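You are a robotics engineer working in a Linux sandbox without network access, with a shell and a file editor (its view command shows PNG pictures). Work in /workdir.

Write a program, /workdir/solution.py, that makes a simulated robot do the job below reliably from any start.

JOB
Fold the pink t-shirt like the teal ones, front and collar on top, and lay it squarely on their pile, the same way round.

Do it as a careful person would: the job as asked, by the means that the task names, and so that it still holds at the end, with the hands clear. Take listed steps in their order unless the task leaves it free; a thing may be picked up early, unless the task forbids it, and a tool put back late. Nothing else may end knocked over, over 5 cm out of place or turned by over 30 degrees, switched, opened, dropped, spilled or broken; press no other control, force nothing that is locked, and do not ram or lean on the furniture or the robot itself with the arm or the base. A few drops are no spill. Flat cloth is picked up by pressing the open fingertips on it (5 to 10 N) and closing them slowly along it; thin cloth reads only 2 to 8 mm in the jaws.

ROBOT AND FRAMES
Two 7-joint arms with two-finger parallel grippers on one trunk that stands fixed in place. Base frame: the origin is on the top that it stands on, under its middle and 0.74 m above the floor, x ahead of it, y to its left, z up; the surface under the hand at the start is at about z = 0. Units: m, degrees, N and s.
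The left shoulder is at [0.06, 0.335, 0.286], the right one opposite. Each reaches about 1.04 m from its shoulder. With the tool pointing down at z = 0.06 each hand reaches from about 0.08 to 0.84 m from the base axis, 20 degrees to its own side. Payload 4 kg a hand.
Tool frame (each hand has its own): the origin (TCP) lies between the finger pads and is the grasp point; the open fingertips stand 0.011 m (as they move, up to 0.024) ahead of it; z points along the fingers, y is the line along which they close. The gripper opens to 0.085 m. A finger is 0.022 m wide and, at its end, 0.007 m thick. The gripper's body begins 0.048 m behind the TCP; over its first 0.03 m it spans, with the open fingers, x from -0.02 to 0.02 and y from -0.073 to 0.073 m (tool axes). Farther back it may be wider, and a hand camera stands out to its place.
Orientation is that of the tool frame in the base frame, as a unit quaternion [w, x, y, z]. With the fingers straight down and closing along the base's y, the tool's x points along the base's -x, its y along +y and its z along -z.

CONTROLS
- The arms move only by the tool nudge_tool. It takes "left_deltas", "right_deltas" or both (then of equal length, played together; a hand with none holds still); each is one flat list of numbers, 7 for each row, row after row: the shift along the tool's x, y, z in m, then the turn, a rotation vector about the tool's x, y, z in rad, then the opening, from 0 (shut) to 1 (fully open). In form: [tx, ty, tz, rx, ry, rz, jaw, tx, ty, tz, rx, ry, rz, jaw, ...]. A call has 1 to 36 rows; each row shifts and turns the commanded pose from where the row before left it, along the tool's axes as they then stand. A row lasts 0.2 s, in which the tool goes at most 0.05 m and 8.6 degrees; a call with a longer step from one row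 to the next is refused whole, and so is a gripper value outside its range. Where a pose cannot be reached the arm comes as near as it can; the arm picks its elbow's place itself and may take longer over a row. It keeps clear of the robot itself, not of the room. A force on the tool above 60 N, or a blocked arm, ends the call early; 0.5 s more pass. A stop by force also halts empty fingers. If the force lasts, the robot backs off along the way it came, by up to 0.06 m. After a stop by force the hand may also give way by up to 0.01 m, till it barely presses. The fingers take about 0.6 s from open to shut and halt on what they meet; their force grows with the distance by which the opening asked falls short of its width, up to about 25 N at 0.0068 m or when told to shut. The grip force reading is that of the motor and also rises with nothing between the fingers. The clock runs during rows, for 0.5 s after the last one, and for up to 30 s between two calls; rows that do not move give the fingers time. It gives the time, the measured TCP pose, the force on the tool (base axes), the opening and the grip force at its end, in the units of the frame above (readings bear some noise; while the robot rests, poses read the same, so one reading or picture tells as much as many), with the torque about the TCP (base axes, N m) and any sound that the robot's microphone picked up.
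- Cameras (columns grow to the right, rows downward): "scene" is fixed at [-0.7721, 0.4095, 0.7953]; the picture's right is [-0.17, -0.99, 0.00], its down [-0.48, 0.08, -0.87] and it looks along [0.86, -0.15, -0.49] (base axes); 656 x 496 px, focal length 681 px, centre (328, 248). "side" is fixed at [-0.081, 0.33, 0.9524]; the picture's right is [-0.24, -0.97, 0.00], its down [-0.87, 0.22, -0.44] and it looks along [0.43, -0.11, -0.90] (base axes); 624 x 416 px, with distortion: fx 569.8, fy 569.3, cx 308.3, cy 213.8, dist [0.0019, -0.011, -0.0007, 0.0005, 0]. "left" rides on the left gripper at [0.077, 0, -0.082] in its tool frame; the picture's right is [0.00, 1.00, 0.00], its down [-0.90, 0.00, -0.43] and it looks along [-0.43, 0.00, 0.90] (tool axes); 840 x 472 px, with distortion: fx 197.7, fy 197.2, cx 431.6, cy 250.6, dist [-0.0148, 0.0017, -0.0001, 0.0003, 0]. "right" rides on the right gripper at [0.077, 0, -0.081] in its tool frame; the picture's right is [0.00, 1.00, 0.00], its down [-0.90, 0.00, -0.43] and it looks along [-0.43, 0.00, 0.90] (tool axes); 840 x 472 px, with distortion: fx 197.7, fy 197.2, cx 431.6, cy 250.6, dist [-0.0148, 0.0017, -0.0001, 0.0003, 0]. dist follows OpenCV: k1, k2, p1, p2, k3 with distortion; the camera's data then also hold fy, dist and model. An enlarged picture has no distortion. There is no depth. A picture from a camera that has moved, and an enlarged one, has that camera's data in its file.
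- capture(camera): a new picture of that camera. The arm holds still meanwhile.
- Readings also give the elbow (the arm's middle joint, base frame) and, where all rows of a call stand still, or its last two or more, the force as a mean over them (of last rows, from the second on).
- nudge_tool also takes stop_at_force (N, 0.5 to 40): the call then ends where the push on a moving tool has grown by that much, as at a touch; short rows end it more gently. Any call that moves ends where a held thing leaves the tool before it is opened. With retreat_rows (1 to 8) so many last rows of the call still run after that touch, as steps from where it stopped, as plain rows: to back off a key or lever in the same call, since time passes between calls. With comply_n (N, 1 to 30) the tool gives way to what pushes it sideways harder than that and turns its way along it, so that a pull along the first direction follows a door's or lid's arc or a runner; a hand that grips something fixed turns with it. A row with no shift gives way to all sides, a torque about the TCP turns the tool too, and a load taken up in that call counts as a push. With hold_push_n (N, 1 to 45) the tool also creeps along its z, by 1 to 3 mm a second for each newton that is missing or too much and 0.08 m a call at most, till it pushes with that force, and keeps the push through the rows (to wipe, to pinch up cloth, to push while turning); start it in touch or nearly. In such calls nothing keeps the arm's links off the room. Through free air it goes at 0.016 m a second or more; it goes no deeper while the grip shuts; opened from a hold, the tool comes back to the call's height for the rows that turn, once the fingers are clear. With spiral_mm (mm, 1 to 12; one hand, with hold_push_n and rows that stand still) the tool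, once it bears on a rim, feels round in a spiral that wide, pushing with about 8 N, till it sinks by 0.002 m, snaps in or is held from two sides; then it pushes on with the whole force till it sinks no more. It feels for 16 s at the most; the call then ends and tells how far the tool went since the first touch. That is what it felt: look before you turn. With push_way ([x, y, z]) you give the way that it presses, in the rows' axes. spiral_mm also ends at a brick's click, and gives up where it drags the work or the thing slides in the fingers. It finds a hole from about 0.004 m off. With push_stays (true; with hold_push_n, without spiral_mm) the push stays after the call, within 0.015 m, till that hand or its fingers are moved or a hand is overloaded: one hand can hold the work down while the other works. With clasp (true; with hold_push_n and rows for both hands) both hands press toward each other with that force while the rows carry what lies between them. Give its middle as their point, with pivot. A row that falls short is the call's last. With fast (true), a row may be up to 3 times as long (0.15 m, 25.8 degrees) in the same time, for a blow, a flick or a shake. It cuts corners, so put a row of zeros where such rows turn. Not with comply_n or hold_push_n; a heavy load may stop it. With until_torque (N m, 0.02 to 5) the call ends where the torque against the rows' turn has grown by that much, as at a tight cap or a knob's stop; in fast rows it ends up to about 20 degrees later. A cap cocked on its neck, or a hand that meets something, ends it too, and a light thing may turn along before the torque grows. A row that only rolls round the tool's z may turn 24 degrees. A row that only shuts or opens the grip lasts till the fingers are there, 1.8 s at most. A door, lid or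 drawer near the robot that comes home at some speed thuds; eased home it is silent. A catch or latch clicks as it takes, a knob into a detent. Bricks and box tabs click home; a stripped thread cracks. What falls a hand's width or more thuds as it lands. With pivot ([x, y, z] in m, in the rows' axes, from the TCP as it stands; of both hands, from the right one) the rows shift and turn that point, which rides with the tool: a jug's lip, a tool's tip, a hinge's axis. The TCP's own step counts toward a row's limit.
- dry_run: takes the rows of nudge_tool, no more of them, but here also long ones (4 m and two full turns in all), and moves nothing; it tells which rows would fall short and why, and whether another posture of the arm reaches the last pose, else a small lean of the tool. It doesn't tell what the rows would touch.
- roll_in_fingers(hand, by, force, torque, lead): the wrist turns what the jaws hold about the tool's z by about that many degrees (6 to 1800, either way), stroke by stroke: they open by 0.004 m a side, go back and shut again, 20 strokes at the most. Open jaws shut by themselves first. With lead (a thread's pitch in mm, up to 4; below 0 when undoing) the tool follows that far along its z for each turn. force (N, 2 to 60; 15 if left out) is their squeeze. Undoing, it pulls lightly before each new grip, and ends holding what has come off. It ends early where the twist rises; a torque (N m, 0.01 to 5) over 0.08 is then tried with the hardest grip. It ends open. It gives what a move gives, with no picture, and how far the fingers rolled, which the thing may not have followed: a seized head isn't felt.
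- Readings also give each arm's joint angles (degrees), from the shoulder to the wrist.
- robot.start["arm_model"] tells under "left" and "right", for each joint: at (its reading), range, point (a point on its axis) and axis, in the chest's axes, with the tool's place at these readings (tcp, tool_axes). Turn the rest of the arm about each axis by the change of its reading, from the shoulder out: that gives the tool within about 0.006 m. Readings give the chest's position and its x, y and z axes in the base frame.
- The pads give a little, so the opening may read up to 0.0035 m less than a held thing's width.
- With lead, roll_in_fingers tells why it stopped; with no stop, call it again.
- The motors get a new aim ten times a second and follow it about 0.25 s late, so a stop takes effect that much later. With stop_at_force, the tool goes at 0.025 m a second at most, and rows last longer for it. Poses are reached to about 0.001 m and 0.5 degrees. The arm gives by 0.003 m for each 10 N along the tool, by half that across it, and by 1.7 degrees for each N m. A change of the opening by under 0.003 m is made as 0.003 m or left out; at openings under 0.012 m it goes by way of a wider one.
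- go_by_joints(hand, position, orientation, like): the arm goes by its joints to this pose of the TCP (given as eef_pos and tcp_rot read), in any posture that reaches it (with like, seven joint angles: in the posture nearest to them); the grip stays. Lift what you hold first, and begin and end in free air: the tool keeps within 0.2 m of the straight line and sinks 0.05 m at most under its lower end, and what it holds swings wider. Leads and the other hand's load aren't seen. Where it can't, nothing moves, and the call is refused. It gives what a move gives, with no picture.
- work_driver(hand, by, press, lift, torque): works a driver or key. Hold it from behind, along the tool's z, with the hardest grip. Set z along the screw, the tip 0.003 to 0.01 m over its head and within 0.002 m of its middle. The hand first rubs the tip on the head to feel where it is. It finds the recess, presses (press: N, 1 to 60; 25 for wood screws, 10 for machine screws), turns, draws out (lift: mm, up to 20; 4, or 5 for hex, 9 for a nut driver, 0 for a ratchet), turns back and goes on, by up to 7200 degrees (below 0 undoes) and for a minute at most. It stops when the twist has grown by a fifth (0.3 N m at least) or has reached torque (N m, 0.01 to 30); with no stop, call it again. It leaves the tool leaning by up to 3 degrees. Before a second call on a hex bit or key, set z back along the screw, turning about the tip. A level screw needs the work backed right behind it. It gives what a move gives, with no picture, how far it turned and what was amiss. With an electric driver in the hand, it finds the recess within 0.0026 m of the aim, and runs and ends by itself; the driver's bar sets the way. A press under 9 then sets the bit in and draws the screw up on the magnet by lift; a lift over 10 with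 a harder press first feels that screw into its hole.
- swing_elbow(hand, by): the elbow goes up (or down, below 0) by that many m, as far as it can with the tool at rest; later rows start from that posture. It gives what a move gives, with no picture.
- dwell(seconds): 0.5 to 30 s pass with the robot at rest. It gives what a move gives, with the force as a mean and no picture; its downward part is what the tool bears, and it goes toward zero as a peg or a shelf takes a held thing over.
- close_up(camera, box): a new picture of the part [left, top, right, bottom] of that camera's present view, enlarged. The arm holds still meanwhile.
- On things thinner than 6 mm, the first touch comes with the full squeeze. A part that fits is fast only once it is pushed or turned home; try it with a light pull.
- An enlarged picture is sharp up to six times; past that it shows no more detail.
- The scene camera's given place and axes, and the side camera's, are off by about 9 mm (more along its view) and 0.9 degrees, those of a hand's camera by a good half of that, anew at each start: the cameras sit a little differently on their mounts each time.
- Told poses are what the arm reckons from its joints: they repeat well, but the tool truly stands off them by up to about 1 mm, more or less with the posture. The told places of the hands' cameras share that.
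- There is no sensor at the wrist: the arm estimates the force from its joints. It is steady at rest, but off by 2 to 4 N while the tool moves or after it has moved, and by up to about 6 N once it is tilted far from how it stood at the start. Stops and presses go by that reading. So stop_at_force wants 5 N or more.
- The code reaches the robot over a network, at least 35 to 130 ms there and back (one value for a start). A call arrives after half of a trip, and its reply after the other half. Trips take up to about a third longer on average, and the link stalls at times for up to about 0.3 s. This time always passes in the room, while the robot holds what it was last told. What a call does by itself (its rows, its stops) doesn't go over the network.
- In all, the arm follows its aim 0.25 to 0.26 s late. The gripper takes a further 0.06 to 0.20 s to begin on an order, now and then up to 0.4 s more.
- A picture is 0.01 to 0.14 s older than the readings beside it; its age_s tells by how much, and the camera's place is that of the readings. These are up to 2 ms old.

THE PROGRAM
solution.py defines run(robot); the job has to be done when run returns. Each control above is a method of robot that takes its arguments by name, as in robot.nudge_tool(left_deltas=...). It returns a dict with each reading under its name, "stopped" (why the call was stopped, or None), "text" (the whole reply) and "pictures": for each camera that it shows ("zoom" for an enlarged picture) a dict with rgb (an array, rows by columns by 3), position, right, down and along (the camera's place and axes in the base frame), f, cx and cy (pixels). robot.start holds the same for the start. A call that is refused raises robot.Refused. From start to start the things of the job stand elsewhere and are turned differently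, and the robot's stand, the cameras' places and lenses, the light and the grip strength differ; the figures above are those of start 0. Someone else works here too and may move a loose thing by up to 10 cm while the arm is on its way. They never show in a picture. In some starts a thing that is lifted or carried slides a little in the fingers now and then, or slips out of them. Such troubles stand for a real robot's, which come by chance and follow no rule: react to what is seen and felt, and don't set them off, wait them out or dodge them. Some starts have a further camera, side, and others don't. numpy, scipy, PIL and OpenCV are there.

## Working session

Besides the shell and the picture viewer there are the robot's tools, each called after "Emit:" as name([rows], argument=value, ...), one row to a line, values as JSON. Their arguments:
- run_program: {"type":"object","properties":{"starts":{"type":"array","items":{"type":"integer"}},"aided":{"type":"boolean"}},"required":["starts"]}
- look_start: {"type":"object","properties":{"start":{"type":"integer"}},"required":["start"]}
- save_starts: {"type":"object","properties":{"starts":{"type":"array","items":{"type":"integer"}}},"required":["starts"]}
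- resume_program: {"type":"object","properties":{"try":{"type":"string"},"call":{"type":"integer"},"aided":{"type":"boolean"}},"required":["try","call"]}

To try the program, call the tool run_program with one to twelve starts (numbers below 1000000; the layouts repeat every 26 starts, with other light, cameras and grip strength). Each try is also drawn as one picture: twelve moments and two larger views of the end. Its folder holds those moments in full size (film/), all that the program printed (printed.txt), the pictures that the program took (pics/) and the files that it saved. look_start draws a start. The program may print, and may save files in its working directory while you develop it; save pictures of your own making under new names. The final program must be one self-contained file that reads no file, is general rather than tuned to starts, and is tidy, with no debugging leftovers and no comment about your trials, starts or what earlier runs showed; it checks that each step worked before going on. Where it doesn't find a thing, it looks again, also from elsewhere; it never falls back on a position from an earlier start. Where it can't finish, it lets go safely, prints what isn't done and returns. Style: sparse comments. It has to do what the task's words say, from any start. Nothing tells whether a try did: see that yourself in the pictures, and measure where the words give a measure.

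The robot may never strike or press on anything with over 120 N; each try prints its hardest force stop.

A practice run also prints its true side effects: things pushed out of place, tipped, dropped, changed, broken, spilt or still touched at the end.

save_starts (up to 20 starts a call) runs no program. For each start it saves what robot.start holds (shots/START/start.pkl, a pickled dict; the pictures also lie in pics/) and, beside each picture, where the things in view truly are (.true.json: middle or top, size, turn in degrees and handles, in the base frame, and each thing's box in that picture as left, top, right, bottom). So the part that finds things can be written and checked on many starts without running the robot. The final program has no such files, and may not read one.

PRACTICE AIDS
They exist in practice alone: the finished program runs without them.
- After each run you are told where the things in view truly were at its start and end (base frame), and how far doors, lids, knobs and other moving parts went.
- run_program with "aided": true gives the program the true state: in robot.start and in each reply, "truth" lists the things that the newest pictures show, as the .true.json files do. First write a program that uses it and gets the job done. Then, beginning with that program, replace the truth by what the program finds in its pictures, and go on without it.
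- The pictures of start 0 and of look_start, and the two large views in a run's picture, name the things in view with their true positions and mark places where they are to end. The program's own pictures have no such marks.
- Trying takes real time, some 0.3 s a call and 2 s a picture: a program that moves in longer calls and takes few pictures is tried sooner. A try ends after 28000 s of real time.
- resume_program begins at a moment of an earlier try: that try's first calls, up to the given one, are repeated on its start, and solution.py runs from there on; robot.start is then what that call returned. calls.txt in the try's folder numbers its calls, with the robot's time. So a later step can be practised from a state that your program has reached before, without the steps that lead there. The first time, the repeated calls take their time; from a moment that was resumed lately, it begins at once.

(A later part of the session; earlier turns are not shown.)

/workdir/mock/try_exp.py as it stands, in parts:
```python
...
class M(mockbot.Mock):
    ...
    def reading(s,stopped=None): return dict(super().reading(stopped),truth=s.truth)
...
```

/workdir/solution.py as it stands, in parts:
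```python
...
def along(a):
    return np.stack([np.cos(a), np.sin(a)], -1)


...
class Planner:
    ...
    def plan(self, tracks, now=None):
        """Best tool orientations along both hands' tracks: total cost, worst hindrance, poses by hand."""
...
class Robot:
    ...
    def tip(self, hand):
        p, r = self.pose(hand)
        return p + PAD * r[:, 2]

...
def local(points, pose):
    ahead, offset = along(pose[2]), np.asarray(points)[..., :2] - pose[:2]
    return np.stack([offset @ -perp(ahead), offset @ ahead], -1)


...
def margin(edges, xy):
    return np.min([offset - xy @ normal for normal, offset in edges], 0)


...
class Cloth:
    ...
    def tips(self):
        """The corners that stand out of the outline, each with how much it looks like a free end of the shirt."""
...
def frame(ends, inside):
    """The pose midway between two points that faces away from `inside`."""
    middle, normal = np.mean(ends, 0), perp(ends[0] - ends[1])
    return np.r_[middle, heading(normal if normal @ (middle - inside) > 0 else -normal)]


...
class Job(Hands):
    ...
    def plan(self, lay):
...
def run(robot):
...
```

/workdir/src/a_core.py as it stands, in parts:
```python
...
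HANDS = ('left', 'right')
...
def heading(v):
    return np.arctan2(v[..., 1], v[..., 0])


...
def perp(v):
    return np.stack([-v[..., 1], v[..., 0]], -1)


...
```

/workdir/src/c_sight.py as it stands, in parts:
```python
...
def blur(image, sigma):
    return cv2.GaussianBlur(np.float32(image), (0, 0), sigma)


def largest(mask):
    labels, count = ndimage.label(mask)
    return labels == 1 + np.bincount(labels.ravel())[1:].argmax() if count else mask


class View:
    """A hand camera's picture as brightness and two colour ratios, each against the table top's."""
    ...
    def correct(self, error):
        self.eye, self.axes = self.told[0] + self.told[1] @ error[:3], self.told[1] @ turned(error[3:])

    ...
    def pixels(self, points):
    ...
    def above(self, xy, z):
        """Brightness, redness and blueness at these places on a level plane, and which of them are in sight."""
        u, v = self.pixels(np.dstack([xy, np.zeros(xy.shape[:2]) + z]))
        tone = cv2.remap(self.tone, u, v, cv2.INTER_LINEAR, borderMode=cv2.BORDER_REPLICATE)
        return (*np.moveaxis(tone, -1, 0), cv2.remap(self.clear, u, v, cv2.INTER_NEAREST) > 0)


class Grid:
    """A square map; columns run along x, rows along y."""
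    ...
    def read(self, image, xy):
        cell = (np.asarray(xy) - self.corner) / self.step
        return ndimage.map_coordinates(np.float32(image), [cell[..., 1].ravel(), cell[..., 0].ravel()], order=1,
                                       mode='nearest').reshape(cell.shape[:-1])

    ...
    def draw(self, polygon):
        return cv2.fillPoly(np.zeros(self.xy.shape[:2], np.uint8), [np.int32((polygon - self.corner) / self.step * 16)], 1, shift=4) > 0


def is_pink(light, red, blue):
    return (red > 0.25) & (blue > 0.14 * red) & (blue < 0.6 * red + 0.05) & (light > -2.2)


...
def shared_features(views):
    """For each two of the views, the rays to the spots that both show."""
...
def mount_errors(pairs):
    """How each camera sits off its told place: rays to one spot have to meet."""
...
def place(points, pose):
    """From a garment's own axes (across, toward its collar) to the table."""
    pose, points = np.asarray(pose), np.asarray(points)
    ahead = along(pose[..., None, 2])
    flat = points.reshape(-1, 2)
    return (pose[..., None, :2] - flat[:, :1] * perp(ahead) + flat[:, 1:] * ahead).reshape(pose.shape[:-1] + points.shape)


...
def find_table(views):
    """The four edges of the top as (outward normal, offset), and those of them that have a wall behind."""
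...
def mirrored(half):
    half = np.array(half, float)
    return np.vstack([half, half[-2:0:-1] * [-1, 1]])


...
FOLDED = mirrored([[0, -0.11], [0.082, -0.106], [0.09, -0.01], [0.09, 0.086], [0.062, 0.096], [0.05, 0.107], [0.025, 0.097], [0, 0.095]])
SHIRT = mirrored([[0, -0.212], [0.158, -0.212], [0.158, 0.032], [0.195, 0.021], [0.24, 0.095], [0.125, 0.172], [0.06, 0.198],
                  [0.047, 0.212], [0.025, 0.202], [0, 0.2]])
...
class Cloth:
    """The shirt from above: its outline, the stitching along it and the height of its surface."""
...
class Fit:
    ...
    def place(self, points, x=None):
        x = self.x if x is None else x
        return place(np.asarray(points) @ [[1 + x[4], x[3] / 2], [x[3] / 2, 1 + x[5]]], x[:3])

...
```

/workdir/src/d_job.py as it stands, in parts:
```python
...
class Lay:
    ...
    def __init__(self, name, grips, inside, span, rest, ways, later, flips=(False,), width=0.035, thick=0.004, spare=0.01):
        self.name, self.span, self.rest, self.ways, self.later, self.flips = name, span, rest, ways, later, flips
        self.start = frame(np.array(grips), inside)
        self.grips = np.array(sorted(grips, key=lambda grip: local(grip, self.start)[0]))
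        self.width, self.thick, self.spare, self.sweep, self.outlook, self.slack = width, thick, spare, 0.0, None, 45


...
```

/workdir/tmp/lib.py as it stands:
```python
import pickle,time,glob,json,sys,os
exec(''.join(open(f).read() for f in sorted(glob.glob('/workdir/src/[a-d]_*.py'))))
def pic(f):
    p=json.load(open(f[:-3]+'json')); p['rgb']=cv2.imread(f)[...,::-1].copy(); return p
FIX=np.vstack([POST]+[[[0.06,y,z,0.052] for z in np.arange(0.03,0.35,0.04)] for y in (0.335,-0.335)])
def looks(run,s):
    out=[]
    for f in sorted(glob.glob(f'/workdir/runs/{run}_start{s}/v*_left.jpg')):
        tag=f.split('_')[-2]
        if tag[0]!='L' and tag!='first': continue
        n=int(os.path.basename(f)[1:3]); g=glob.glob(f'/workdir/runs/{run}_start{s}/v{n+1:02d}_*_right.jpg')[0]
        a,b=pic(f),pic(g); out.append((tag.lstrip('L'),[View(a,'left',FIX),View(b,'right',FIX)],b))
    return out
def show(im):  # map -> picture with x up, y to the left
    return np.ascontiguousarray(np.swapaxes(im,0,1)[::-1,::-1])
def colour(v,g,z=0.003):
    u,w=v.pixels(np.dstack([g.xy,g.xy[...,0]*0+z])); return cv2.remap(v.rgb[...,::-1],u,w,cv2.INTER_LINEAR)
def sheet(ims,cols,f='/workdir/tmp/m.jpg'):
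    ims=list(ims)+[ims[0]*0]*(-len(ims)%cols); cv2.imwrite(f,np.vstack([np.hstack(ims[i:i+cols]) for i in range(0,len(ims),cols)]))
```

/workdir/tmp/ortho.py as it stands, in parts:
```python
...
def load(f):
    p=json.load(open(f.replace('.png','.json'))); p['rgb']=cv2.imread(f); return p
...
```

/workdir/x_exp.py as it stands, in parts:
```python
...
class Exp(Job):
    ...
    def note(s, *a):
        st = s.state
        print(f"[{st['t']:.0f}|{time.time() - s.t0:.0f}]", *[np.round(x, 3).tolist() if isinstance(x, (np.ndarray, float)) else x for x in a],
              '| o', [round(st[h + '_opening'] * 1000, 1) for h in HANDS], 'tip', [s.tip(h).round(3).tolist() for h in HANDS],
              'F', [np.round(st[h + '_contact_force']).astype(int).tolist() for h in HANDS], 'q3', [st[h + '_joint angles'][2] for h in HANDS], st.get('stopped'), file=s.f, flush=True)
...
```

```bash
cd /workdir; cat > mock/world.py <<'E'
exec(open('/workdir/tmp/lib.py').read())
W={}
for n in range(26):
    st=pickle.load(open(f'/workdir/shots/{n}/start.pkl','rb')); T={}
    for f in sum([glob.glob(f'/workdir/shots/{m}/pics/*.true.json') for m in (n,)],[]):
        for t in json.load(open(f))['things']: T[t['name']+str(t['centre'][2]>0.025)]=t
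    pink=[t for t in T.values() if 'own_corners' in t][0]; teal=sorted([t for t in T.values() if 'teal' in t['name']],key=lambda t:t['centre'][2])[-1]
    if os.path.exists(f'runs/006_start{n}/looks.pkl'): V=[View(p,h,FIX) for h,p,_ in pickle.load(open(f'runs/006_start{n}/looks.pkl','rb'))[0][:2]]
    elif os.path.exists(f'runs/011_start{n}'): V=looks('011',n)[0][1]
    else: V=[View(st['pictures'][h],h,FIX) for h in HANDS]
    edges,walls=find_table(V); c=np.array(pink['centre'][:2])
    W[n]=dict(edges=edges,wall=max(edges,key=lambda e:e[0]@(np.array(teal['centre'][:2])-c)),pile=np.r_[teal['centre'][:2],np.radians(teal['yaw']+90)],heap=np.r_[c,heading(np.array(pink['neck'][:2])-c)])
    print(n,[(round(np.degrees(heading(a))),round(float(o),2)) for a,o in edges],W[n]['pile'].round(2))
# textures in own frames
g=Grid((0,0),0.45,0.001); X={}
L=looks('011',2); edges,_=find_table(L[0][1]); e=mount_errors(sum([shared_features(l[1]) for l in L],[]))
for name,k,pose in (('heap',1,W[2]['heap']),('half',2,np.array([0.3475,0.0025,heading(perp(np.array([0.229,-0.051])))]))):
    v=L[k][1][1]; v.correct(e['right']); xy=place(g.xy,pose); u,w=v.pixels(np.dstack([xy,xy[...,0]*0+0.01])); *t,ok=v.above(xy,0.01)
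    X[name]=cv2.remap(v.rgb,u,w,1),ndimage.binary_fill_holes(largest(is_pink(*t)&ok))
rng=np.random.default_rng(0); base=np.uint8(np.array([175,105,124])*(1+0.25*blur(rng.normal(size=g.xy.shape[:2]),2))[...,None])
base[(abs(g.xy[...,1]+0.2)<0.001)]=(140,84,99)
for name,poly,dv in (('back',SHIRT,0),('flat',SHIRT,0),('strip',mirrored([[0,-.212],[.09,-.212],[.09,.186],*SHIRT[6:10]]),0),('folded',FOLDED,-0.105),('teal',FOLDED,0)):
    im=base.copy()
    if name!='back': im[(abs(g.xy[...,0])<0.03)&(abs(g.xy[...,1]-dv)<0.02)]=(95,60,56)
    if name=='teal': im[:]=(45,110,105)
    X[name]=im,g.draw(poly)
pickle.dump((W,X),open('/workdir/mock/world.pkl','wb'))
E
python3 mock/world.py
```

```text
0 [(0, 0.55), (90, 0.56), (-180, 0.07), (-89, 0.49)] [ 0.25 -0.15  0.44]
1 [(89, 0.66), (179, 0.11), (-91, 0.4), (-1, 0.47)] [0.3  0.29 3.12]
2 [(0, 0.52), (90, 0.61), (-180, 0.09), (-89, 0.4)] [0.28 0.34 3.04]
3 [(90, 0.44), (180, 0.1), (-90, 0.62), (0, 0.52)] [0.28 0.1  3.09]
4 [(0, 0.53), (90, 0.62), (180, 0.1), (-90, 0.41)] [0.33 0.36 2.71]
5 [(0, 0.52), (90, 0.64), (180, 0.08), (-90, 0.4)] [0.28 0.33 3.11]
6 [(0, 0.51), (90, 0.42), (-180, 0.09), (-89, 0.61)] [0.24 0.1  2.9 ]
7 [(0, 0.53), (90, 0.64), (180, 0.09), (-90, 0.41)] [0.28 0.4  3.25]
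8 [(1, 0.48), (91, 0.49), (-179, 0.13), (-89, 0.54)] [0.27 0.11 2.93]
9 [(0, 0.51), (90, 0.43), (180, -0.05), (-90, 0.62)] [0.24 0.08 2.72]
10 [(0, 0.52), (90, 0.44), (180, -0.05), (-90, 0.6)] [0.21 0.14 3.19]
11 [(45, 0.79), (135, 0.25), (-135, 0.29), (-45, 0.37)] [0.43 0.31 1.92]
12 [(0, 0.54), (90, 0.45), (180, 0.07), (-90, 0.58)] [ 0.26 -0.31 -0.03]
13 [(0, 0.52), (90, 0.65), (180, 0.09), (-90, 0.4)] [0.3  0.33 2.9 ]
14 [(0, 0.51), (90, 0.65), (-180, 0.11), (-89, 0.41)] [0.3  0.27 3.39]
15 [(0, 0.52), (90, 0.44), (180, -0.05), (-90, 0.61)] [0.24 0.06 2.72]
16 [(0, 0.52), (90, 0.54), (-180, 0.1), (-89, 0.52)] [0.3  0.15 3.14]
17 [(0, 0.52), (90, 0.64), (180, 0.11), (-90, 0.4)] [0.34 0.33 3.44]
18 [(1, 0.55), (91, 0.55), (-179, 0.07), (-89, 0.48)] [ 0.26 -0.12 -0.35]
19 [(90, 0.64), (180, 0.09), (-90, 0.41), (0, 0.52)] [0.32 0.3  2.95]
20 [(90, 0.57), (180, 0.07), (-90, 0.48), (0, 0.54)] [ 0.22 -0.1   0.37]Traceback (most recent call last):
  File "/workdir/mock/world.py", line 7, in <module>
    pink=[t for t in T.values() if 'own_corners' in t][0]; teal=sorted([t for t in T.values() if 'teal' in t['name']],key=lambda t:t['centre'][2])[-1]
                                                                ~~~~~~~~~~~~~~~~~~~~~~~~~~~~~~~~~~~~~~~~~~~~~~~~~~~~~~~~~~~~~~~~~~~~~~~~~~~~~~~~~~^^^^
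IndexError: list index out of range
```

```bash
cd /workdir; python3 - <<'E'
s=open('mock/world.py').read()
s=s.replace("    pink=[t","    for f in glob.glob(f'runs/011_start{n}/v02*.json'):\n        j=json.load(open(f)); T['teal']=dict(name='teal',centre=[*j['pile'][:2],0.033],yaw=np.degrees(j['pile'][2])-90)\n    pink=[t")
s=s.replace("    edges,walls=find_table(V);","    edges,walls=find_table(V); edges=[(a,o if o>0 else 0.1) for a,o in edges]\n    if n==25: edges=[(along(k*np.pi/2),o) for k,o in enumerate((0.54,0.5,0.07,0.55))]\n    if n==21: print(edges)\n    pass;")
open('mock/world.py','w').write(s)
E
python3 mock/world.py | tail -6; cat > mock/sim.py <<'E'
"""Runs solution.py against the kinematic mock with drawn pictures and scripted cloth."""
import sys,os,pickle,time; sys.path[:0]=['/workdir','/workdir/mock']
import numpy as np, cv2, mockbot, solution as S
cv2.setNumThreads(1)
W,X=pickle.load(open('/workdir/mock/world.pkl','rb')); NOISE=S.blur(np.random.default_rng(1).normal(size=(600,600)),1.5)
class M(mockbot.Mock):
    def __init__(s,n):
        super().__init__(n); s.w=W[n%26]; s.cloth=1; s.shirt=('heap',s.w['heap'],1,0.01); s.mount={}
        for h in S.HANDS:
            p,R=s.arm[h].fk(s.q[h])[:2]; c=s.start['pictures'][h]; s.mount[h]=R.T@(c['position']-p),R.T@np.array([c['right'],c['down'],c['along']]).T
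        s.start['pictures']={h:s.start['pictures'][h] for h in S.HANDS}
    def moved(s,jaws,o):
        for h,j in jaws.items(): s.open[h]=max(j*0.085,0.004)
    def render(s,h,f,cx,cy):
        p,R=s.arm[h].fk(s.q[h])[:2]; eye=p+R@s.mount[h][0]; A=R@s.mount[h][1]; u,v=np.meshgrid(np.arange(840),np.arange(472))
        d=np.dstack([(u-cx)/f,(v-cy)/f,u*0+1])@A.T; hit=lambda z:eye[:2]+d[...,:2]*((z-eye[2])/np.minimum(d[...,2],-1e-3))[...,None]
        xy=hit(0); im=np.zeros((472,840,3))+[90,45,15]; im[xy@s.w['wall'][0]>s.w['wall'][1]]=[130,108,108]; im[S.margin(s.w['edges'],xy)>0]=170
        im*=(1+0.2*cv2.remap(NOISE,*np.float32((xy[...,0]*300+300,xy[...,1]*300+300)),1))[...,None]
        for name,pose,m,z in sorted([('teal',s.w['pile'],1,0.012),('teal',s.w['pile'],1,0.024),('teal',s.w['pile'],1,0.036),s.shirt],key=lambda t:t[3]):
            l=np.float32((S.local(hit(z),pose)*[m,1]+0.45)*1000); k=cv2.remap(np.uint8(X[name][1]),l[...,0],l[...,1],0)>0; im[k]=cv2.remap(X[name][0],l[...,0],l[...,1],1)[k]
        return dict(rgb=np.uint8(im.clip(0,255)),position=eye.tolist(),right=A[:,0].tolist(),down=A[:,1].tolist(),along=A[:,2].tolist(),f=f,cx=cx,cy=cy)
    def capture(s,camera):
        c=s.start['pictures'][camera]; return dict(s.reading(),pictures={camera:s.render(camera,c['f'],c['cx'],c['cy'])})
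    def close_up(s,camera,box):
        assert 0<=box[0]<box[2]<=840 and 0<=box[1]<box[3]<=472 and all(type(b) is int for b in box)
        c=s.start['pictures'][camera]; k=min(840/(box[2]-box[0]),472/(box[3]-box[1]))
        return dict(s.reading(),pictures={'zoom':s.render(camera,c['f']*k,420+(c['cx']-(box[0]+box[2])/2)*k,236+(c['cy']-(box[1]+box[3])/2)*k)})
def effect(job,lay,pose,before):
    m=job.link; name,old,mir,z=m.shirt; tips=np.array([job.ended[h][:2] for h in S.HANDS]); grips=np.array([before[h][:2] for h in S.HANDS])
    if lay.name=='heap': m.shirt=('half',pose,1,0.006); return
    if 'pile' in lay.name: m.shirt=('folded',m.w['pile'],1,0.056); return
    if lay.name=='fold2': m.shirt=('strip',old,1,0.004); return
    flip=np.sign(S.local(grips[0],lay.start)[0])!=np.sign(S.local(tips[0],pose)[0])
    if name=='half':
        x=np.sign(S.local(grips.mean(0),np.r_[S.place([0,-0.1],old),old[2]])[0]); marks=np.array([[0.14*x,-0.195],[0.205*x,0.085]]); pts=S.local(np.array([[0,0],[0,1.]]),S.frame(marks,np.zeros(2)))
    else: pts=S.local(S.place(np.array([[0,0],[0,1.]]),old),lay.start)
    a,b=S.place(pts*[-1 if flip else 1,1]+[0,lay.width/2],pose); front=(name in('flat','strip'))!=flip
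    m.shirt=('strip' if 'fold' in lay.name and not job.P['f'][0].get('single') else 'flat' if front else 'back',np.r_[a,S.heading(b-a)],1,0.004)
perform,let_go=S.Job.perform,S.Job.let_go
def p2(job,lay,plan):
    ok=perform(job,lay,plan)
    if ok: effect(job,lay,plan[3][1],{h:plan[2][h][0]['p'] for h in S.HANDS})
    return ok
def l2(job,*a,**k): job.ended={h:job.tip(h) for h in S.HANDS}; return let_go(job,*a,**k)
S.Job.perform,S.Job.let_go=p2,l2
if __name__=='__main__':
  for n in map(int,sys.argv[1:]):
    d=f'/workdir/tmp/mk/start{n}'; os.system(f'rm -rf {d}; mkdir -p {d}'); os.chdir(d); m=M(n); t=time.time(); S.run(m)
    print(n,'robot',round(m.t),'real',round(time.time()-t),' '.join((lambda w:f'{w[1]}:{float(w[3]):.0f}/{float(w[4]):.0f}/{float(w[5]):.1f}' if w[2]=='plan' and w[1]!='no' else ' '.join(w[1:5]))(l.split()) for l in open('log.txt') if ' plan ' in l),flush=True)
E
OMP_NUM_THREADS=1 python3 mock/sim.py 1; cut -d'|' -f1,2 tmp/mk/start1/log.txt | cut -c1-250
```

```text
20 [(90, 0.57), (180, 0.07), (-90, 0.48), (0, 0.54)] [ 0.22 -0.1   0.37]
[(array([1., 0.]), np.float64(0.526)), (array([6.123234e-17, 1.000000e+00]), np.float64(0.5760000000000001)), (array([-1.0000000e+00,  1.2246468e-16]), np.float64(0.07800000000000001)), (array([-1.8369702e-16, -1.0000000e+00]), np.float64(0.46399999999999997))]
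21 [(0, 0.53), (90, 0.58), (180, 0.08), (-90, 0.46)] [0.32 0.36 3.58]
22 [(0, 0.53), (90, 0.42), (180, 0.09), (-90, 0.62)] [0.26 0.06 3.7 ]
23 [(89, 0.64), (179, 0.08), (-91, 0.41), (-1, 0.52)] [0.33 0.35 3.19]
24 [(88, 0.66), (178, 0.08), (-92, 0.4), (-2, 0.52)] [0.28 0.31 2.71]
[14.9|2] placements [(np.float64(4.0), [0.22, -0.11, 0.79]), (np.float64(4.1), [0.27, -0.17, 1.83]), (np.float64(5.2), [0.24, -0.15, 5.76]), (np.float64(6.3), [0.25, -0.11, 4.45]), (np.float64(6.4), [0.24, -0.17, 5.5]), (np.float64(7.2), [0.26, -0.15
[17.3|2] look heap True {'own_corners': [[0.27, -0.031, 0.002], [0.221, 0.046, 0.002], [0.184, 0.065, 0.001], [0.268, -0.098, 0.001]], 'neck': [0.103, -0.034, 0.002], 'lies_open': 0.2, 'top_z': 0.073} 
[17.3|5] heap plan 15.962 0.868 angle 181.783 drag 0.03 hang 0.416 span 0.233 [0.25, -0.17, 2.094] 1 
[26.7|5] heap pinched True 
[30.9|5] heap up True 
[35.1|5] heap stretched 0.333 
[35.1|5] hang {'own_corners': [[0.11182883985396248, 0.11487411221004858, 0], [0.42782873966042223, 0.11512575145064029, 0], [0.490091507816738, -0.21482477166079966, 0], [0.05009164732673073, -0.2151751554135223, 0]], 'neck': [np.float64(0.270159265
[40.3|5] heap laid True 
[48.0|5] look heap True {'own_corners': [[0.11182883985396248, 0.11487411221004858, 0], [0.42782873966042223, 0.11512575145064029, 0], [0.490091507816738, -0.21482477166079966, 0], [0.05009164732673073, -0.2151751554135223, 0]], 'neck': [np.float64(0
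[48.0|5] state True True [[0.158, -0.215], [-0.158, -0.215], [-0.22, 0.115], [0.22, 0.115]] 
[48.0|7] hem0 plan 12.718 0.641 angle 195.0 drag 0.12 hang 0.39 span 0.284 [0.27, -0.17, 1.833] -1 
[59.9|7] hem0 pinched True 
[66.3|8] hem0 up True 
[67.3|8] hem0 stretched 0.294 
[67.3|8] hang {'own_corners': [[0.11182883985396248, 0.11487411221004858, 0], [0.42782873966042223, 0.11512575145064029, 0], [0.490091507816738, -0.21482477166079966, 0], [0.05009164732673073, -0.2151751554135223, 0]], 'neck': [np.float64(0.270159265
[72.5|8] hem0 laid True 
[83.6|8] look hem0 True {'own_corners': [[0.11182883985396248, 0.11487411221004858, 0], [0.42782873966042223, 0.11512575145064029, 0], [0.490091507816738, -0.21482477166079966, 0], [0.05009164732673073, -0.2151751554135223, 0]], 'neck': [np.float64(0
[83.6|8] state True True [[0.158, -0.215], [-0.158, -0.215], [-0.22, 0.115], [0.22, 0.115]] 
[83.6|8] flat [0.27, -0.1, -1.57] [[0.158, -0.215], [-0.158, -0.215], [-0.22, 0.115], [0.22, 0.115]] 
[83.6|8] fold 1 7.212 4.977 [0.136, -0.201] [0.208, 0.087] 
[95.3|8] fold pinched True 
[100.1|8] folded 
[109.0|8] look fold1 True {'own_corners': [[0.11182883985396248, 0.11487411221004858, 0], [0.42782873966042223, 0.11512575145064029, 0], [0.490091507816738, -0.21482477166079966, 0], [0.05009164732673073, -0.2151751554135223, 0]], 'neck': [np.float64
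[109.0|8] fold -1 0.36 0.0 [-0.135, -0.201] [-0.208, 0.087] 
[116.0|8] fold pinched True 
[120.8|8] folded 
[127.4|8] look fold-1 True {'own_corners': [[0.11182883985396248, 0.11487411221004858, 0], [0.42782873966042223, 0.11512575145064029, 0], [0.490091507816738, -0.21482477166079966, 0], [0.05009164732673073, -0.2151751554135223, 0]], 'neck': [np.float6
[127.4|9] zlay 16.484 6.789 [[0.7, 0.0, 0.0, 0.2, 0.0, 0.0, 0.0, 0.0, 0.0], [2.0, 0.0, 0.0, 0.0, 0.0, 0.0, 0.0, 0.0, 0.0]] [18.0, 24.0, 135.0, -7.0, 39.0, -63.0] 
[137.0|9] z pinched True 
[142.2|9] hang {'own_corners': [[0.11182883985396248, 0.11487411221004858, 0], [0.42782873966042223, 0.11512575145064029, 0], [0.490091507816738, -0.21482477166079966, 0], [0.05009164732673073, -0.2151751554135223, 0]], 'neck': [np.float64(0.27015926
[145.8|9] turn {'own_corners': [[0.11182883985396248, 0.11487411221004858, 0], [0.42782873966042223, 0.11512575145064029, 0], [0.490091507816738, -0.21482477166079966, 0], [0.05009164732673073, -0.2151751554135223, 0]], 'neck': [np.float64(0.27015926
[148.4|9] z laid 
[157.4|9] look z True {'own_corners': [[0.11182883985396248, 0.11487411221004858, 0], [0.42782873966042223, 0.11512575145064029, 0], [0.490091507816738, -0.21482477166079966, 0], [0.05009164732673073, -0.2151751554135223, 0]], 'neck': [np.float64(0.2Traceback (most recent call last):
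  File "/workdir/mock/world.py", line 9, in <module>
    pink=[t for t in T.values() if 'own_corners' in t][0]; teal=sorted([t for t in T.values() if 'teal' in t['name']],key=lambda t:t['centre'][2])[-1]
                                                                ~~~~~~~~~~~~~~~~~~~~~~~~~~~~~~~~~~~~~~~~~~~~~~~~~~~~~~~~~~~~~~~~~~~~~~~~~~~~~~~~~~^^^^
IndexError: list index out of range
Traceback (most recent call last):
  File "/workdir/mock/sim.py", line 5, in <module>
    W,X=pickle.load(open('/workdir/mock/world.pkl','rb')); NOISE=S.blur(np.random.default_rng(1).normal(size=(600,600)),1.5)
                    ~~~~^^^^^^^^^^^^^^^^^^^^^^^^^^^^^^^^
FileNotFoundError: [Errno 2] No such file or directory: '/workdir/mock/world.pkl'
```

```bash
cd /workdir; sed -i "s/^    pink=\[t/    if n==25: T['teal']=dict(name='teal',centre=[0.26,-0.27,0.033],yaw=-70)\n    pink=[t/" mock/world.py; python3 mock/world.py | tail -1; OMP_NUM_THREADS=1 python3 mock/sim.py 1 && cut -d'|' -f1,2 tmp/mk/start1/log.txt | cut -c1-250
```

```text
25 [(0, 0.54), (90, 0.5), (180, 0.07), (-90, 0.55)] [ 0.26 -0.27  0.35]
done 18
1 robot 194 real 18 heap:10/4/0.2 side:35/24/1.6 fold:9/5/0.5 refold:9/5/0.3 pile:10/3/0.1 repile:4/0/0.1
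[21|2] pile [0.296, 0.292, 3.125] 0.0007351121 21.141 
[26|3] state 0.276 0.198 0.0 [0.093, -0.083, 0.194, -0.011, -0.013, 0.004] False corner [0.0, 0.0] line [0.0, 0.0] 
[26|5] heap plan 9.866 3.801 0.162 [0.3, -0.36, 4.712] [[0.282, -0.089], [0.112, -0.031]] 0.27 
[33|5] pinched 
[37|5] up True 
[41|5] stretched 0.34 
[47|5] laid True 
[54|6] state 0.692 0.647 0.0 [0.333, -0.222, 5.077, 0.024, 0.016, -0.091] False corner [0.889, 0.0] line [0.0, 0.0] 
[54|7] side plan 35.341 23.978 1.614 [0.28, 0.14, 1.571] [[0.194, -0.357], [0.152, -0.105]] 0.287 
[63|7] pinched 
[67|7] up True 
[69|7] stretched 0.322 
[75|7] laid True 
[85|8] state 1.517 0.996 0.0 [0.294, -0.023, 6.055, 0.001, -0.005, -0.007] True corner [0.9, 0.9] line [0.909, 0.909] 
[85|10] fold plan 8.765 4.678 0.516 [0.24, -0.06, 3.403] [[0.438, -0.148], [0.08, -0.064]] 0.362 
[91|10] pinched 
[94|10] up True 
[95|10] stretched 0.374 
[100|10] laid True 
[108|11] band [0.313, -0.056, 4.976] w 0.18 taper 0.0 len 0.423 neck 0.0 0.001 out 0.0 0.001 
[108|13] refold plan 8.674 4.643 0.275 [0.24, -0.06, 3.403] [[0.293, -0.245], [0.195, 0.117]] 0.362 
[115|13] pinched 
[118|13] up True 
[119|13] stretched 0.374 
[124|13] laid True 
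[129|14] band [0.292, -0.057, 4.974] w 0.179 taper -0.0 len 0.423 neck 0.0 0.001 out 0.001 0.001 
[135|15] pile [0.295, 0.294, 3.126] 0.0005528862 37.002 
[135|15] hind [[0.0, 0.0, 0.0, 0.0, 0.0, 0.0, 0.0, 0.0, 0.0, 0.0], [0.0, 0.0, 0.0, 0.0, 0.1, 0.1, 0.1, 0.1, 0.0, 0.0]] 
[135|15] pile plan 10.018 2.771 0.128 [0.381, 0.293, 6.267] [[0.221, -0.06], [0.355, -0.024]] 0.139 
[148|15] pinched 
[153|15] up True 
[153|15] stretched 0.139 
[157|15] laid True 
[169|16] final [0.0, -0.002] -0.006 0.178 0.214 
[169|16] hind [[0.0, 0.0, 0.0, 0.0, 0.0, 0.1, 0.0, 0.0, 0.0], [0.0, 0.0, 0.0, 0.0, 0.0, 0.0, 0.0, 0.0, 0.0]] 
[169|16] repile plan 3.567 0.0 0.091 [0.381, 0.293, 6.267] [[0.377, 0.356], [0.374, 0.228]] 0.128 
[181|17] pinched 
[184|17] up True 
[184|17] stretched 0.128 
[188|17] laid True 
```

```bash
cd /workdir; cat > mock/all.sh <<'E'
export OMP_NUM_THREADS=1
python3 /workdir/mock/sim.py 0 2 4 6 8 10 12 14 16 18 20 22 24 > /workdir/tmp/a.txt 2>&1 &
python3 /workdir/mock/sim.py 1 3 5 7 9 11 13 15 17 19 21 23 25 > /workdir/tmp/b.txt 2>&1; wait
cat /workdir/tmp/a.txt /workdir/tmp/b.txt | grep -v '^done' | cut -c1-260
E
bash mock/all.sh
```

```text
MOCK: short right 0.0001 [ 40.  18.  68. 134. -26.  52. 178.]
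not flat
0 robot 240 real 28 heap:17/7/0.8 heap:17/8/2.9 heap:15/8/0.4 heap:19/7/3.4 heap:15/8/0.9 heap:15/8/0.4 heap:19/7/3.4
2 robot 208 real 18 heap:9/3/0.1 side:17/9/0.2 no plan hem 8.493 side:10/4/0.2 fold:10/4/0.2 refold:7/3/0.0 pile:6/0/0.3
4 robot 171 real 14 heap:8/3/0.1 side:15/7/0.5 fold:8/4/0.0 refold:7/4/0.0 pile:10/0/0.4
not flat
6 robot 253 real 27 heap:11/5/0.1 heap:19/9/0.3 heap:18/7/0.2 heap:22/9/1.4 heap:16/8/0.4 heap:16/7/0.5 heap:20/9/0.4
not flat
8 robot 258 real 27 heap:14/7/0.0 heap:13/6/0.0 heap:10/4/0.0 heap:21/11/0.7 heap:10/4/0.0 heap:24/14/0.6 heap:20/10/1.1
10 robot 143 real 12 heap:15/9/0.1 hem:22/17/0.3 fold:6/3/0.1 pile:8/0/0.2
MOCK: short left 0.0 [ 33.  22.  25. 145. -12.  35.  17.]
MOCK: short left 0.0 [ 21.  30.  23. 145. -13.  27.  30.]
12 robot 141 real 12 heap:10/3/0.0 side:8/3/0.2 fold:5/2/0.0 pile:5/0/0.3
14 robot 174 real 14 heap:9/3/0.3 side:29/18/0.9 fold:16/10/0.1 fold2:3/0/0.0 pile:8/0/0.1
MOCK: short left 0.0 [ 40.  17.  33. 146. -11.  38.  17.]
MOCK: short left 0.0 [ 33.  22.  32. 146. -13.  34.  26.]
MOCK: short left 0.0 [ 26.  27.  31. 145. -14.  31.  33.]
MOCK: short left 0.0 [ 20.  31.  29. 145. -16.  27.  38.]
not flat
16 robot 250 real 28 heap:12/7/0.2 heap:18/9/0.1 heap:10/4/0.1 heap:17/8/0.2 heap:16/4/2.9 heap:17/8/0.1 heap:11/5/0.2
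not flat
18 robot 241 real 30 heap:14/4/1.1 heap:15/4/0.4 heap:13/5/0.2 heap:18/6/5.1 heap:15/6/0.1 heap:13/5/0.3 heap:18/6/5.1
not flat
20 robot 255 real 32 heap:16/9/0.1 no plan heap 13.111 heap:18/9/0.9 heap:18/9/0.9 heap:22/9/3.4 no plan heap 12.917 heap:18/9/0.8 heap:18/9/0.9 heap:21/9/3.1
not flat
22 robot 239 real 28 heap:11/4/0.8 heap:19/7/1.9 heap:17/5/0.5 heap:17/7/1.3 heap:15/6/0.6 heap:14/5/0.4 heap:17/7/0.8
24 robot 149 real 12 heap:9/3/0.1 side:21/13/0.2 fold:10/5/0.1 pile:15/0/4.3
1 robot 194 real 17 heap:10/4/0.2 side:35/24/1.6 fold:9/5/0.5 refold:9/5/0.3 pile:10/3/0.1 repile:4/0/0.1
not flat
3 robot 242 real 28 heap:10/4/0.2 heap:13/7/0.3 heap:13/7/0.1 heap:19/8/0.7 heap:16/7/0.3 heap:13/6/0.1 heap:16/7/0.3
5 robot 227 real 19 heap:9/3/0.0 side:18/10/0.2 no plan hem 8.572 side:10/4/0.2 fold:9/4/0.2 refold:6/3/0.0 pile:6/0/0.2 repile:4/0/0.1
7 robot 187 real 18 heap:8/2/0.4 side:9/3/0.0 fold:6/2/0.0 refold:4/2/0.0 pile:5/0/0.2 repile:4/0/0.4
not flat
9 robot 240 real 29 heap:11/4/0.9 heap:23/10/4.2 heap:18/7/0.1 heap:18/9/0.2 heap:18/9/0.0 heap:17/9/0.5 heap:18/10/0.8
not flat
11 robot 237 real 27 heap:22/9/4.5 heap:18/6/0.7 heap:13/7/0.1 heap:13/8/0.1 heap:13/6/0.8 heap:14/7/0.5 heap:13/8/0.1
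13 robot 222 real 18 heap:9/3/0.1 side:20/11/1.5 no plan hem 8.799 side:10/3/0.1 fold:14/7/0.1 fold2:2/0/0.1 pile:9/0/0.2 repile:4/0/0.4
not flat
15 robot 239 real 29 heap:10/3/0.1 heap:19/10/0.5 heap:15/9/0.0 heap:18/11/0.4 heap:19/10/0.5 heap:15/9/0.0 heap:18/9/1.1
17 robot 192 real 16 heap:9/3/0.0 side:20/11/1.5 fold:14/7/0.1 fold2:2/0/0.0 pile:4/0/0.1 repile:3/0/0.0
19 robot 169 real 15 heap:9/3/0.0 side:21/11/0.3 fold:8/2/0.1 pile:5/0/0.0 repile:3/0/0.0
MOCK: short right 0.0002 [  54.   76.    1.    1.  -18.   93. -121.]
21 robot 165 real 14 heap:9/3/0.1 side:16/7/0.2 fold:7/2/0.0 pile:6/0/0.0 repile:4/0/0.0
23 robot 166 real 14 heap:9/3/0.0 side:17/9/0.1 fold:8/2/1.2 pile:4/0/0.0 repile:3/0/0.0
25 robot 134 real 13 heap:15/5/1.3 side:8/3/0.0 fold:4/2/0.0 pile:4/0/0.1 repile:14/0/10.1
```

```bash
cd /workdir; cat >> tmp/lib.py <<'E'
def load(f):
    d=pickle.load(open(f,'rb')); V=[]
    for v in d['views']:
        rgb=cv2.imdecode(v['jpg'],1)[...,::-1].copy(); k=v['k']; A=v['told'][1]
        x=View(dict(rgb=rgb,position=v['told'][0],right=A[:,0],down=A[:,1],along=A[:,2],f=k[0,0],fy=k[1,1],cx=k[0,2],cy=k[1,2],dist=v['lens']),v['hand'])
        x.clear=np.unpackbits(v['clear'])[:x.clear.size].reshape(x.clear.shape); x.correct(v['error']); V.append(x)
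    d['V']=V; d['tag']=os.path.basename(f)[:-4]; return d
def label(im,text):
    for k,l in enumerate(text.split('|')): cv2.putText(im,l,(2,12+13*k),0,.42,(0,0,0),3); cv2.putText(im,l,(2,12+13*k),0,.42,(0,255,255))
    return im
E
cat > tmp/tale.py <<'E'
# tale.py DIRPATTERN step starts...   one row for each start
exec(open('/workdir/tmp/lib.py').read())
rows=[]; step=float(sys.argv[2]); skip=os.environ.get('SKIP','first|pilelook'); import re
for s in sys.argv[3:]:
    ims=[]
    for f in sorted(glob.glob(sys.argv[1]+f'start{s}/k*.pkl')):
        if re.search(skip,os.path.basename(f)): continue
        d=load(f); z=0.055 if 'pile' in d['tag'] else 0.004
        c=Cloth(d['V'],d['spot'],d['edges'],z-0.004); g=Grid(c.centre if c.found else d['spot'],0.29,step)
        v=max(d['V'],key=lambda v:v.above(c.grid.xy,z)[3][c.mask].mean() if c.found else 0)
        ims.append(label(show(colour(v,g,z)),f"{s} {d['tag']}"))
    rows.append(ims)
n=max(map(len,rows)); sheet(sum([r+[rows[0][0]*0]*(n-len(r)) for r in rows],[]),n)
E
python3 tmp/tale.py tmp/mk/ 0.003 3 0; grep state tmp/mk/start3/log.txt | cut -c1-150 | head -3
```

```text
[27|2] state 0.276 0.198 0.0 [0.099, -0.254, 5.892, -0.007, -0.012, 0.004] False corner [0.0, 0.0] line [0.0, 0.0] | o [np.float64(85.0), np.float64(8
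[60|5] state 0.694 0.358 0.0 [0.292, 0.154, 1.679, 0.011, 0.017, -0.094] False corner [0.8, 0.0] line [0.0, 0.0] | o [np.float64(85.0), np.float64(85.
[93|9] state 0.695 0.344 0.0 [0.264, 0.138, 2.198, 0.024, 0.014, -0.09] False corner [0.889, 0.0] line [0.0, 0.0] | o [np.float64(85.0), np.float64(85
```

View /workdir/tmp/m.jpg

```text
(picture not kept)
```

```bash
cd /workdir; python3 - <<'E'
s=open('src/d_job.py').read()
s=s.replace('''        self.name, self.span, self.rest, self.ways, self.later, self.flips = name, span, rest, ways, later, flips
''','''        self.name, self.span, self.ways, self.later, self.flips = name, span, ways, later, flips
        self.rest = np.vstack([rest, (rest[::3] + rest.mean(0)) / 2, rest.mean(0)])
''')
open('src/d_job.py','w').write(s)
s=open('x_exp.py').read()
s=s.replace("round(st[h + '_opening'] * 1000, 1)","round(float(st[h + '_opening']) * 1000, 1)")
open('x_exp.py','w').write(s)
E
cat src/[a-d]_*.py x_exp.py > solution.py; bash mock/all.sh;  python3 tmp/tale.py tmp/mk/ 0.003 1 0 3 8 11 20 22
```

```text
0 robot 137 real 13 heap:22/13/0.8 side:11/6/0.0 fold:4/2/0.0 pile:5/0/0.0
2 robot 204 real 21 heap:9/3/0.1 side:17/9/0.2 no plan hem 8.521 side:10/4/0.2 fold:10/3/0.2 refold:5/3/0.0 pile:6/0/0.3
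4 robot 171 real 16 heap:8/3/0.1 side:15/7/0.5 fold:9/4/0.0 refold:7/4/0.0 pile:10/0/0.4
6 robot 253 real 30 heap:19/13/0.3 no plan side 40.457 heap:31/18/3.0 no plan side 8.257 heap:24/17/0.3 no plan side 8.049 heap:31/23/1.5 side:45/30/2.1 fold:9/4/0.9 pile:10/0/1.0
8 robot 134 real 13 heap:19/12/0.2 side:65/47/2.0 fold:9/5/0.3 pile:12/3/1.1
10 robot 140 real 12 heap:15/9/0.1 hem:22/17/0.3 fold:6/3/0.1 pile:8/0/0.2
MOCK: short left 0.0 [ 33.  22.  25. 145. -12.  35.  17.]
MOCK: short left 0.0 [ 21.  30.  23. 145. -13.  27.  30.]
12 robot 142 real 12 heap:10/3/0.0 side:8/3/0.2 fold:4/2/0.0 pile:5/0/0.3
14 robot 174 real 15 heap:9/3/0.3 side:29/18/0.9 fold:16/10/0.1 fold2:3/0/0.0 pile:8/0/0.1
16 robot 137 real 12 heap:14/8/0.8 side:45/31/1.5 fold:7/4/0.0 pile:9/3/0.7
18 robot 243 real 29 heap:23/12/1.1 no plan side 16.0 heap:23/14/0.1 no plan side 16.172 heap:20/12/1.0 no plan heap 16.0 heap:19/13/0.2 side:14/8/0.0 fold:5/2/0.0 pile:6/0/0.1
20 robot 182 real 18 heap:23/13/0.2 no plan side 16.154 heap:23/13/0.2 side:17/10/0.1 fold:4/2/0.0 pile:5/0/0.0
MOCK: short right 0.0 [-30. -36. -32.  99. -25. 118.  37.]
MOCK: short right 0.0 [-34. -37. -35.  96. -31. 121.  30.]
MOCK: short right 0.0 [-38. -39. -36.  93. -38. 124.  24.]
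MOCK: short right 0.0 [-41. -41. -37.  90. -44. 127.  17.]
MOCK: short right 0.0001 [-41. -41. -37.  90. -44. 127.  17.]
MOCK: short right 0.0001 [-40. -41. -36.  90. -44. 127.  17.]
MOCK: short right 0.0001 [-40. -41. -35.  91. -44. 128.  17.]
MOCK: short right 0.0001 [-39. -42. -35.  91. -44. 128.  17.]
MOCK: short right 0.0001 [-39. -42. -34.  91. -43. 128.  17.]
MOCK: short right 0.0001 [-38. -42. -34.  91. -43. 128.  17.]
MOCK: short right 0.0001 [-38. -42. -33.  92. -43. 129.  17.]
MOCK: short right 0.0001 [-37. -43. -32.  92. -43. 129.  17.]
MOCK: short right 0.0001 [-36. -43. -32.  92. -43. 129.  17.]
MOCK: short right 0.0 [-35. -42. -30.  97. -39. 126.  21.]
MOCK: short right 0.0 [-34. -41. -28. 101. -35. 122.  26.]
MOCK: short right 0.0 [-32. -39. -27. 105. -32. 118.  29.]
22 robot 147 real 13 heap:24/18/0.8 side:44/25/5.9 fold:7/3/0.0 pile:6/0/0.7
24 robot 152 real 12 heap:9/3/0.1 side:21/13/0.2 fold:10/5/0.1 pile:13/0/2.1
1 robot 193 real 19 heap:10/4/0.2 side:35/24/1.6 fold:9/5/0.5 refold:9/5/0.3 pile:10/3/0.1 repile:4/0/0.1
3 robot 205 real 21 heap:19/12/0.2 no plan side 17.685 heap:28/15/2.6 side:49/32/5.0 fold:5/3/0.0 pile:7/0/1.0 repile:5/0/0.0
5 robot 227 real 21 heap:9/3/0.0 side:18/10/0.2 no plan hem 8.526 side:10/4/0.2 fold:9/4/0.2 refold:7/3/0.0 pile:6/0/0.2 repile:4/0/0.1
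7 robot 183 real 17 heap:8/2/0.4 side:9/3/0.0 fold:6/3/0.0 refold:6/2/0.0 pile:5/0/0.3 repile:4/0/0.4
MOCK: short right 0.0 [-43. -38. -32. 100. -30. 117.  33.]
MOCK: short right 0.0 [-47. -39. -35.  96. -35. 121.  26.]
MOCK: short right 0.0 [-51. -41. -38.  92. -42. 124.  19.]
MOCK: short right 0.0 [-55. -42. -40.  88. -49. 127.  10.]
MOCK: short right 0.0 [-55. -43. -39.  88. -48. 127.  10.]
MOCK: short right 0.0 [-54. -43. -39.  88. -48. 128.  10.]
MOCK: short right 0.0 [-54. -43. -38.  89. -48. 128.  10.]
MOCK: short right 0.0 [-53. -43. -37.  89. -48. 128.  10.]
MOCK: short right 0.0 [-53. -43. -37.  89. -48. 128.  10.]
MOCK: short right 0.0 [-52. -44. -36.  89. -48. 129.  10.]
MOCK: short right 0.0 [-52. -44. -36.  89. -48. 129.  10.]
MOCK: short right 0.0 [-51. -44. -35.  90. -47. 129.  10.]
MOCK: short right 0.0 [-50. -44. -35.  90. -47. 129.  10.]
MOCK: short right 0.0 [-49. -44. -33.  95. -43. 126.  15.]
MOCK: short right 0.0 [-47. -43. -31. 100. -39. 123.  19.]
MOCK: short right 0.0 [-46. -42. -30. 104. -36. 119.  24.]
9 robot 205 real 19 heap:22/15/0.9 no plan side 46.617 heap:29/19/0.5 side:50/36/3.3 fold:8/4/0.9 pile:9/0/1.0 repile:6/0/0.4
11 robot 179 real 16 heap:22/9/4.5 heap:47/36/0.3 side:33/26/0.2 fold:6/2/0.1 pile:7/0/1.6 repile:4/0/0.0
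13 robot 226 real 19 heap:9/3/0.1 side:20/11/1.5 no plan hem 8.723 side:10/3/0.1 fold:14/7/0.3 fold2:10/0/5.3 pile:9/0/0.2 repile:4/0/0.4
MOCK: short right 0.0 [-24. -30. -39.  98. -25. 118.  21.]
MOCK: short right 0.0 [-29. -31. -45.  94. -31. 120.  14.]
MOCK: short right 0.0 [-34. -31. -49.  89. -37. 122.   7.]
MOCK: short right 0.0 [-39. -32. -53.  85. -44. 124.  -1.]
MOCK: short right 0.0001 [-38. -33. -53.  85. -44. 124.  -1.]
MOCK: short right 0.0001 [-37. -33. -52.  86. -44. 124.  -1.]
MOCK: short right 0.0001 [-36. -33. -51.  86. -44. 125.  -1.]
MOCK: short right 0.0001 [-36. -33. -50.  86. -44. 125.  -1.]
MOCK: short right 0.0001 [-35. -34. -50.  87. -44. 125.  -1.]
MOCK: short right 0.0001 [-34. -34. -49.  87. -44. 125.  -1.]
MOCK: short right 0.0001 [-34. -34. -48.  87. -44. 126.  -1.]
MOCK: short right 0.0001 [-33. -35. -47.  88. -44. 126.  -1.]
MOCK: short right 0.0001 [-32. -35. -47.  88. -44. 126.  -1.]
MOCK: short right 0.0 [-28. -35. -41.  94. -40. 122.   5.]
MOCK: short right 0.0 [-25. -36. -36.  99. -37. 119.  10.]
15 robot 160 real 19 heap:24/17/0.3 no plan side 45.867 heap:29/20/0.2 side:42/30/1.5 fold:9/5/0.1 pile:19/0/12.2
17 robot 194 real 15 heap:9/3/0.0 side:20/11/1.5 fold:11/6/0.0 fold2:3/0/0.0 pile:6/0/0.1 repile:3/0/0.0
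19 robot 164 real 14 heap:9/3/0.0 side:21/11/0.3 fold:7/2/0.1 pile:4/0/0.0 repile:3/0/0.0
21 robot 166 real 14 heap:9/3/0.1 side:16/7/0.2 fold:7/2/0.0 pile:6/0/0.0 repile:4/0/0.0
23 robot 170 real 14 heap:9/3/0.0 side:17/9/0.1 fold:9/2/1.2 pile:4/0/0.0 repile:3/0/0.0
25 robot 138 real 13 heap:15/5/1.3 side:8/3/0.0 fold:4/1/0.0 pile:4/0/0.0 repile:14/0/10.2
```

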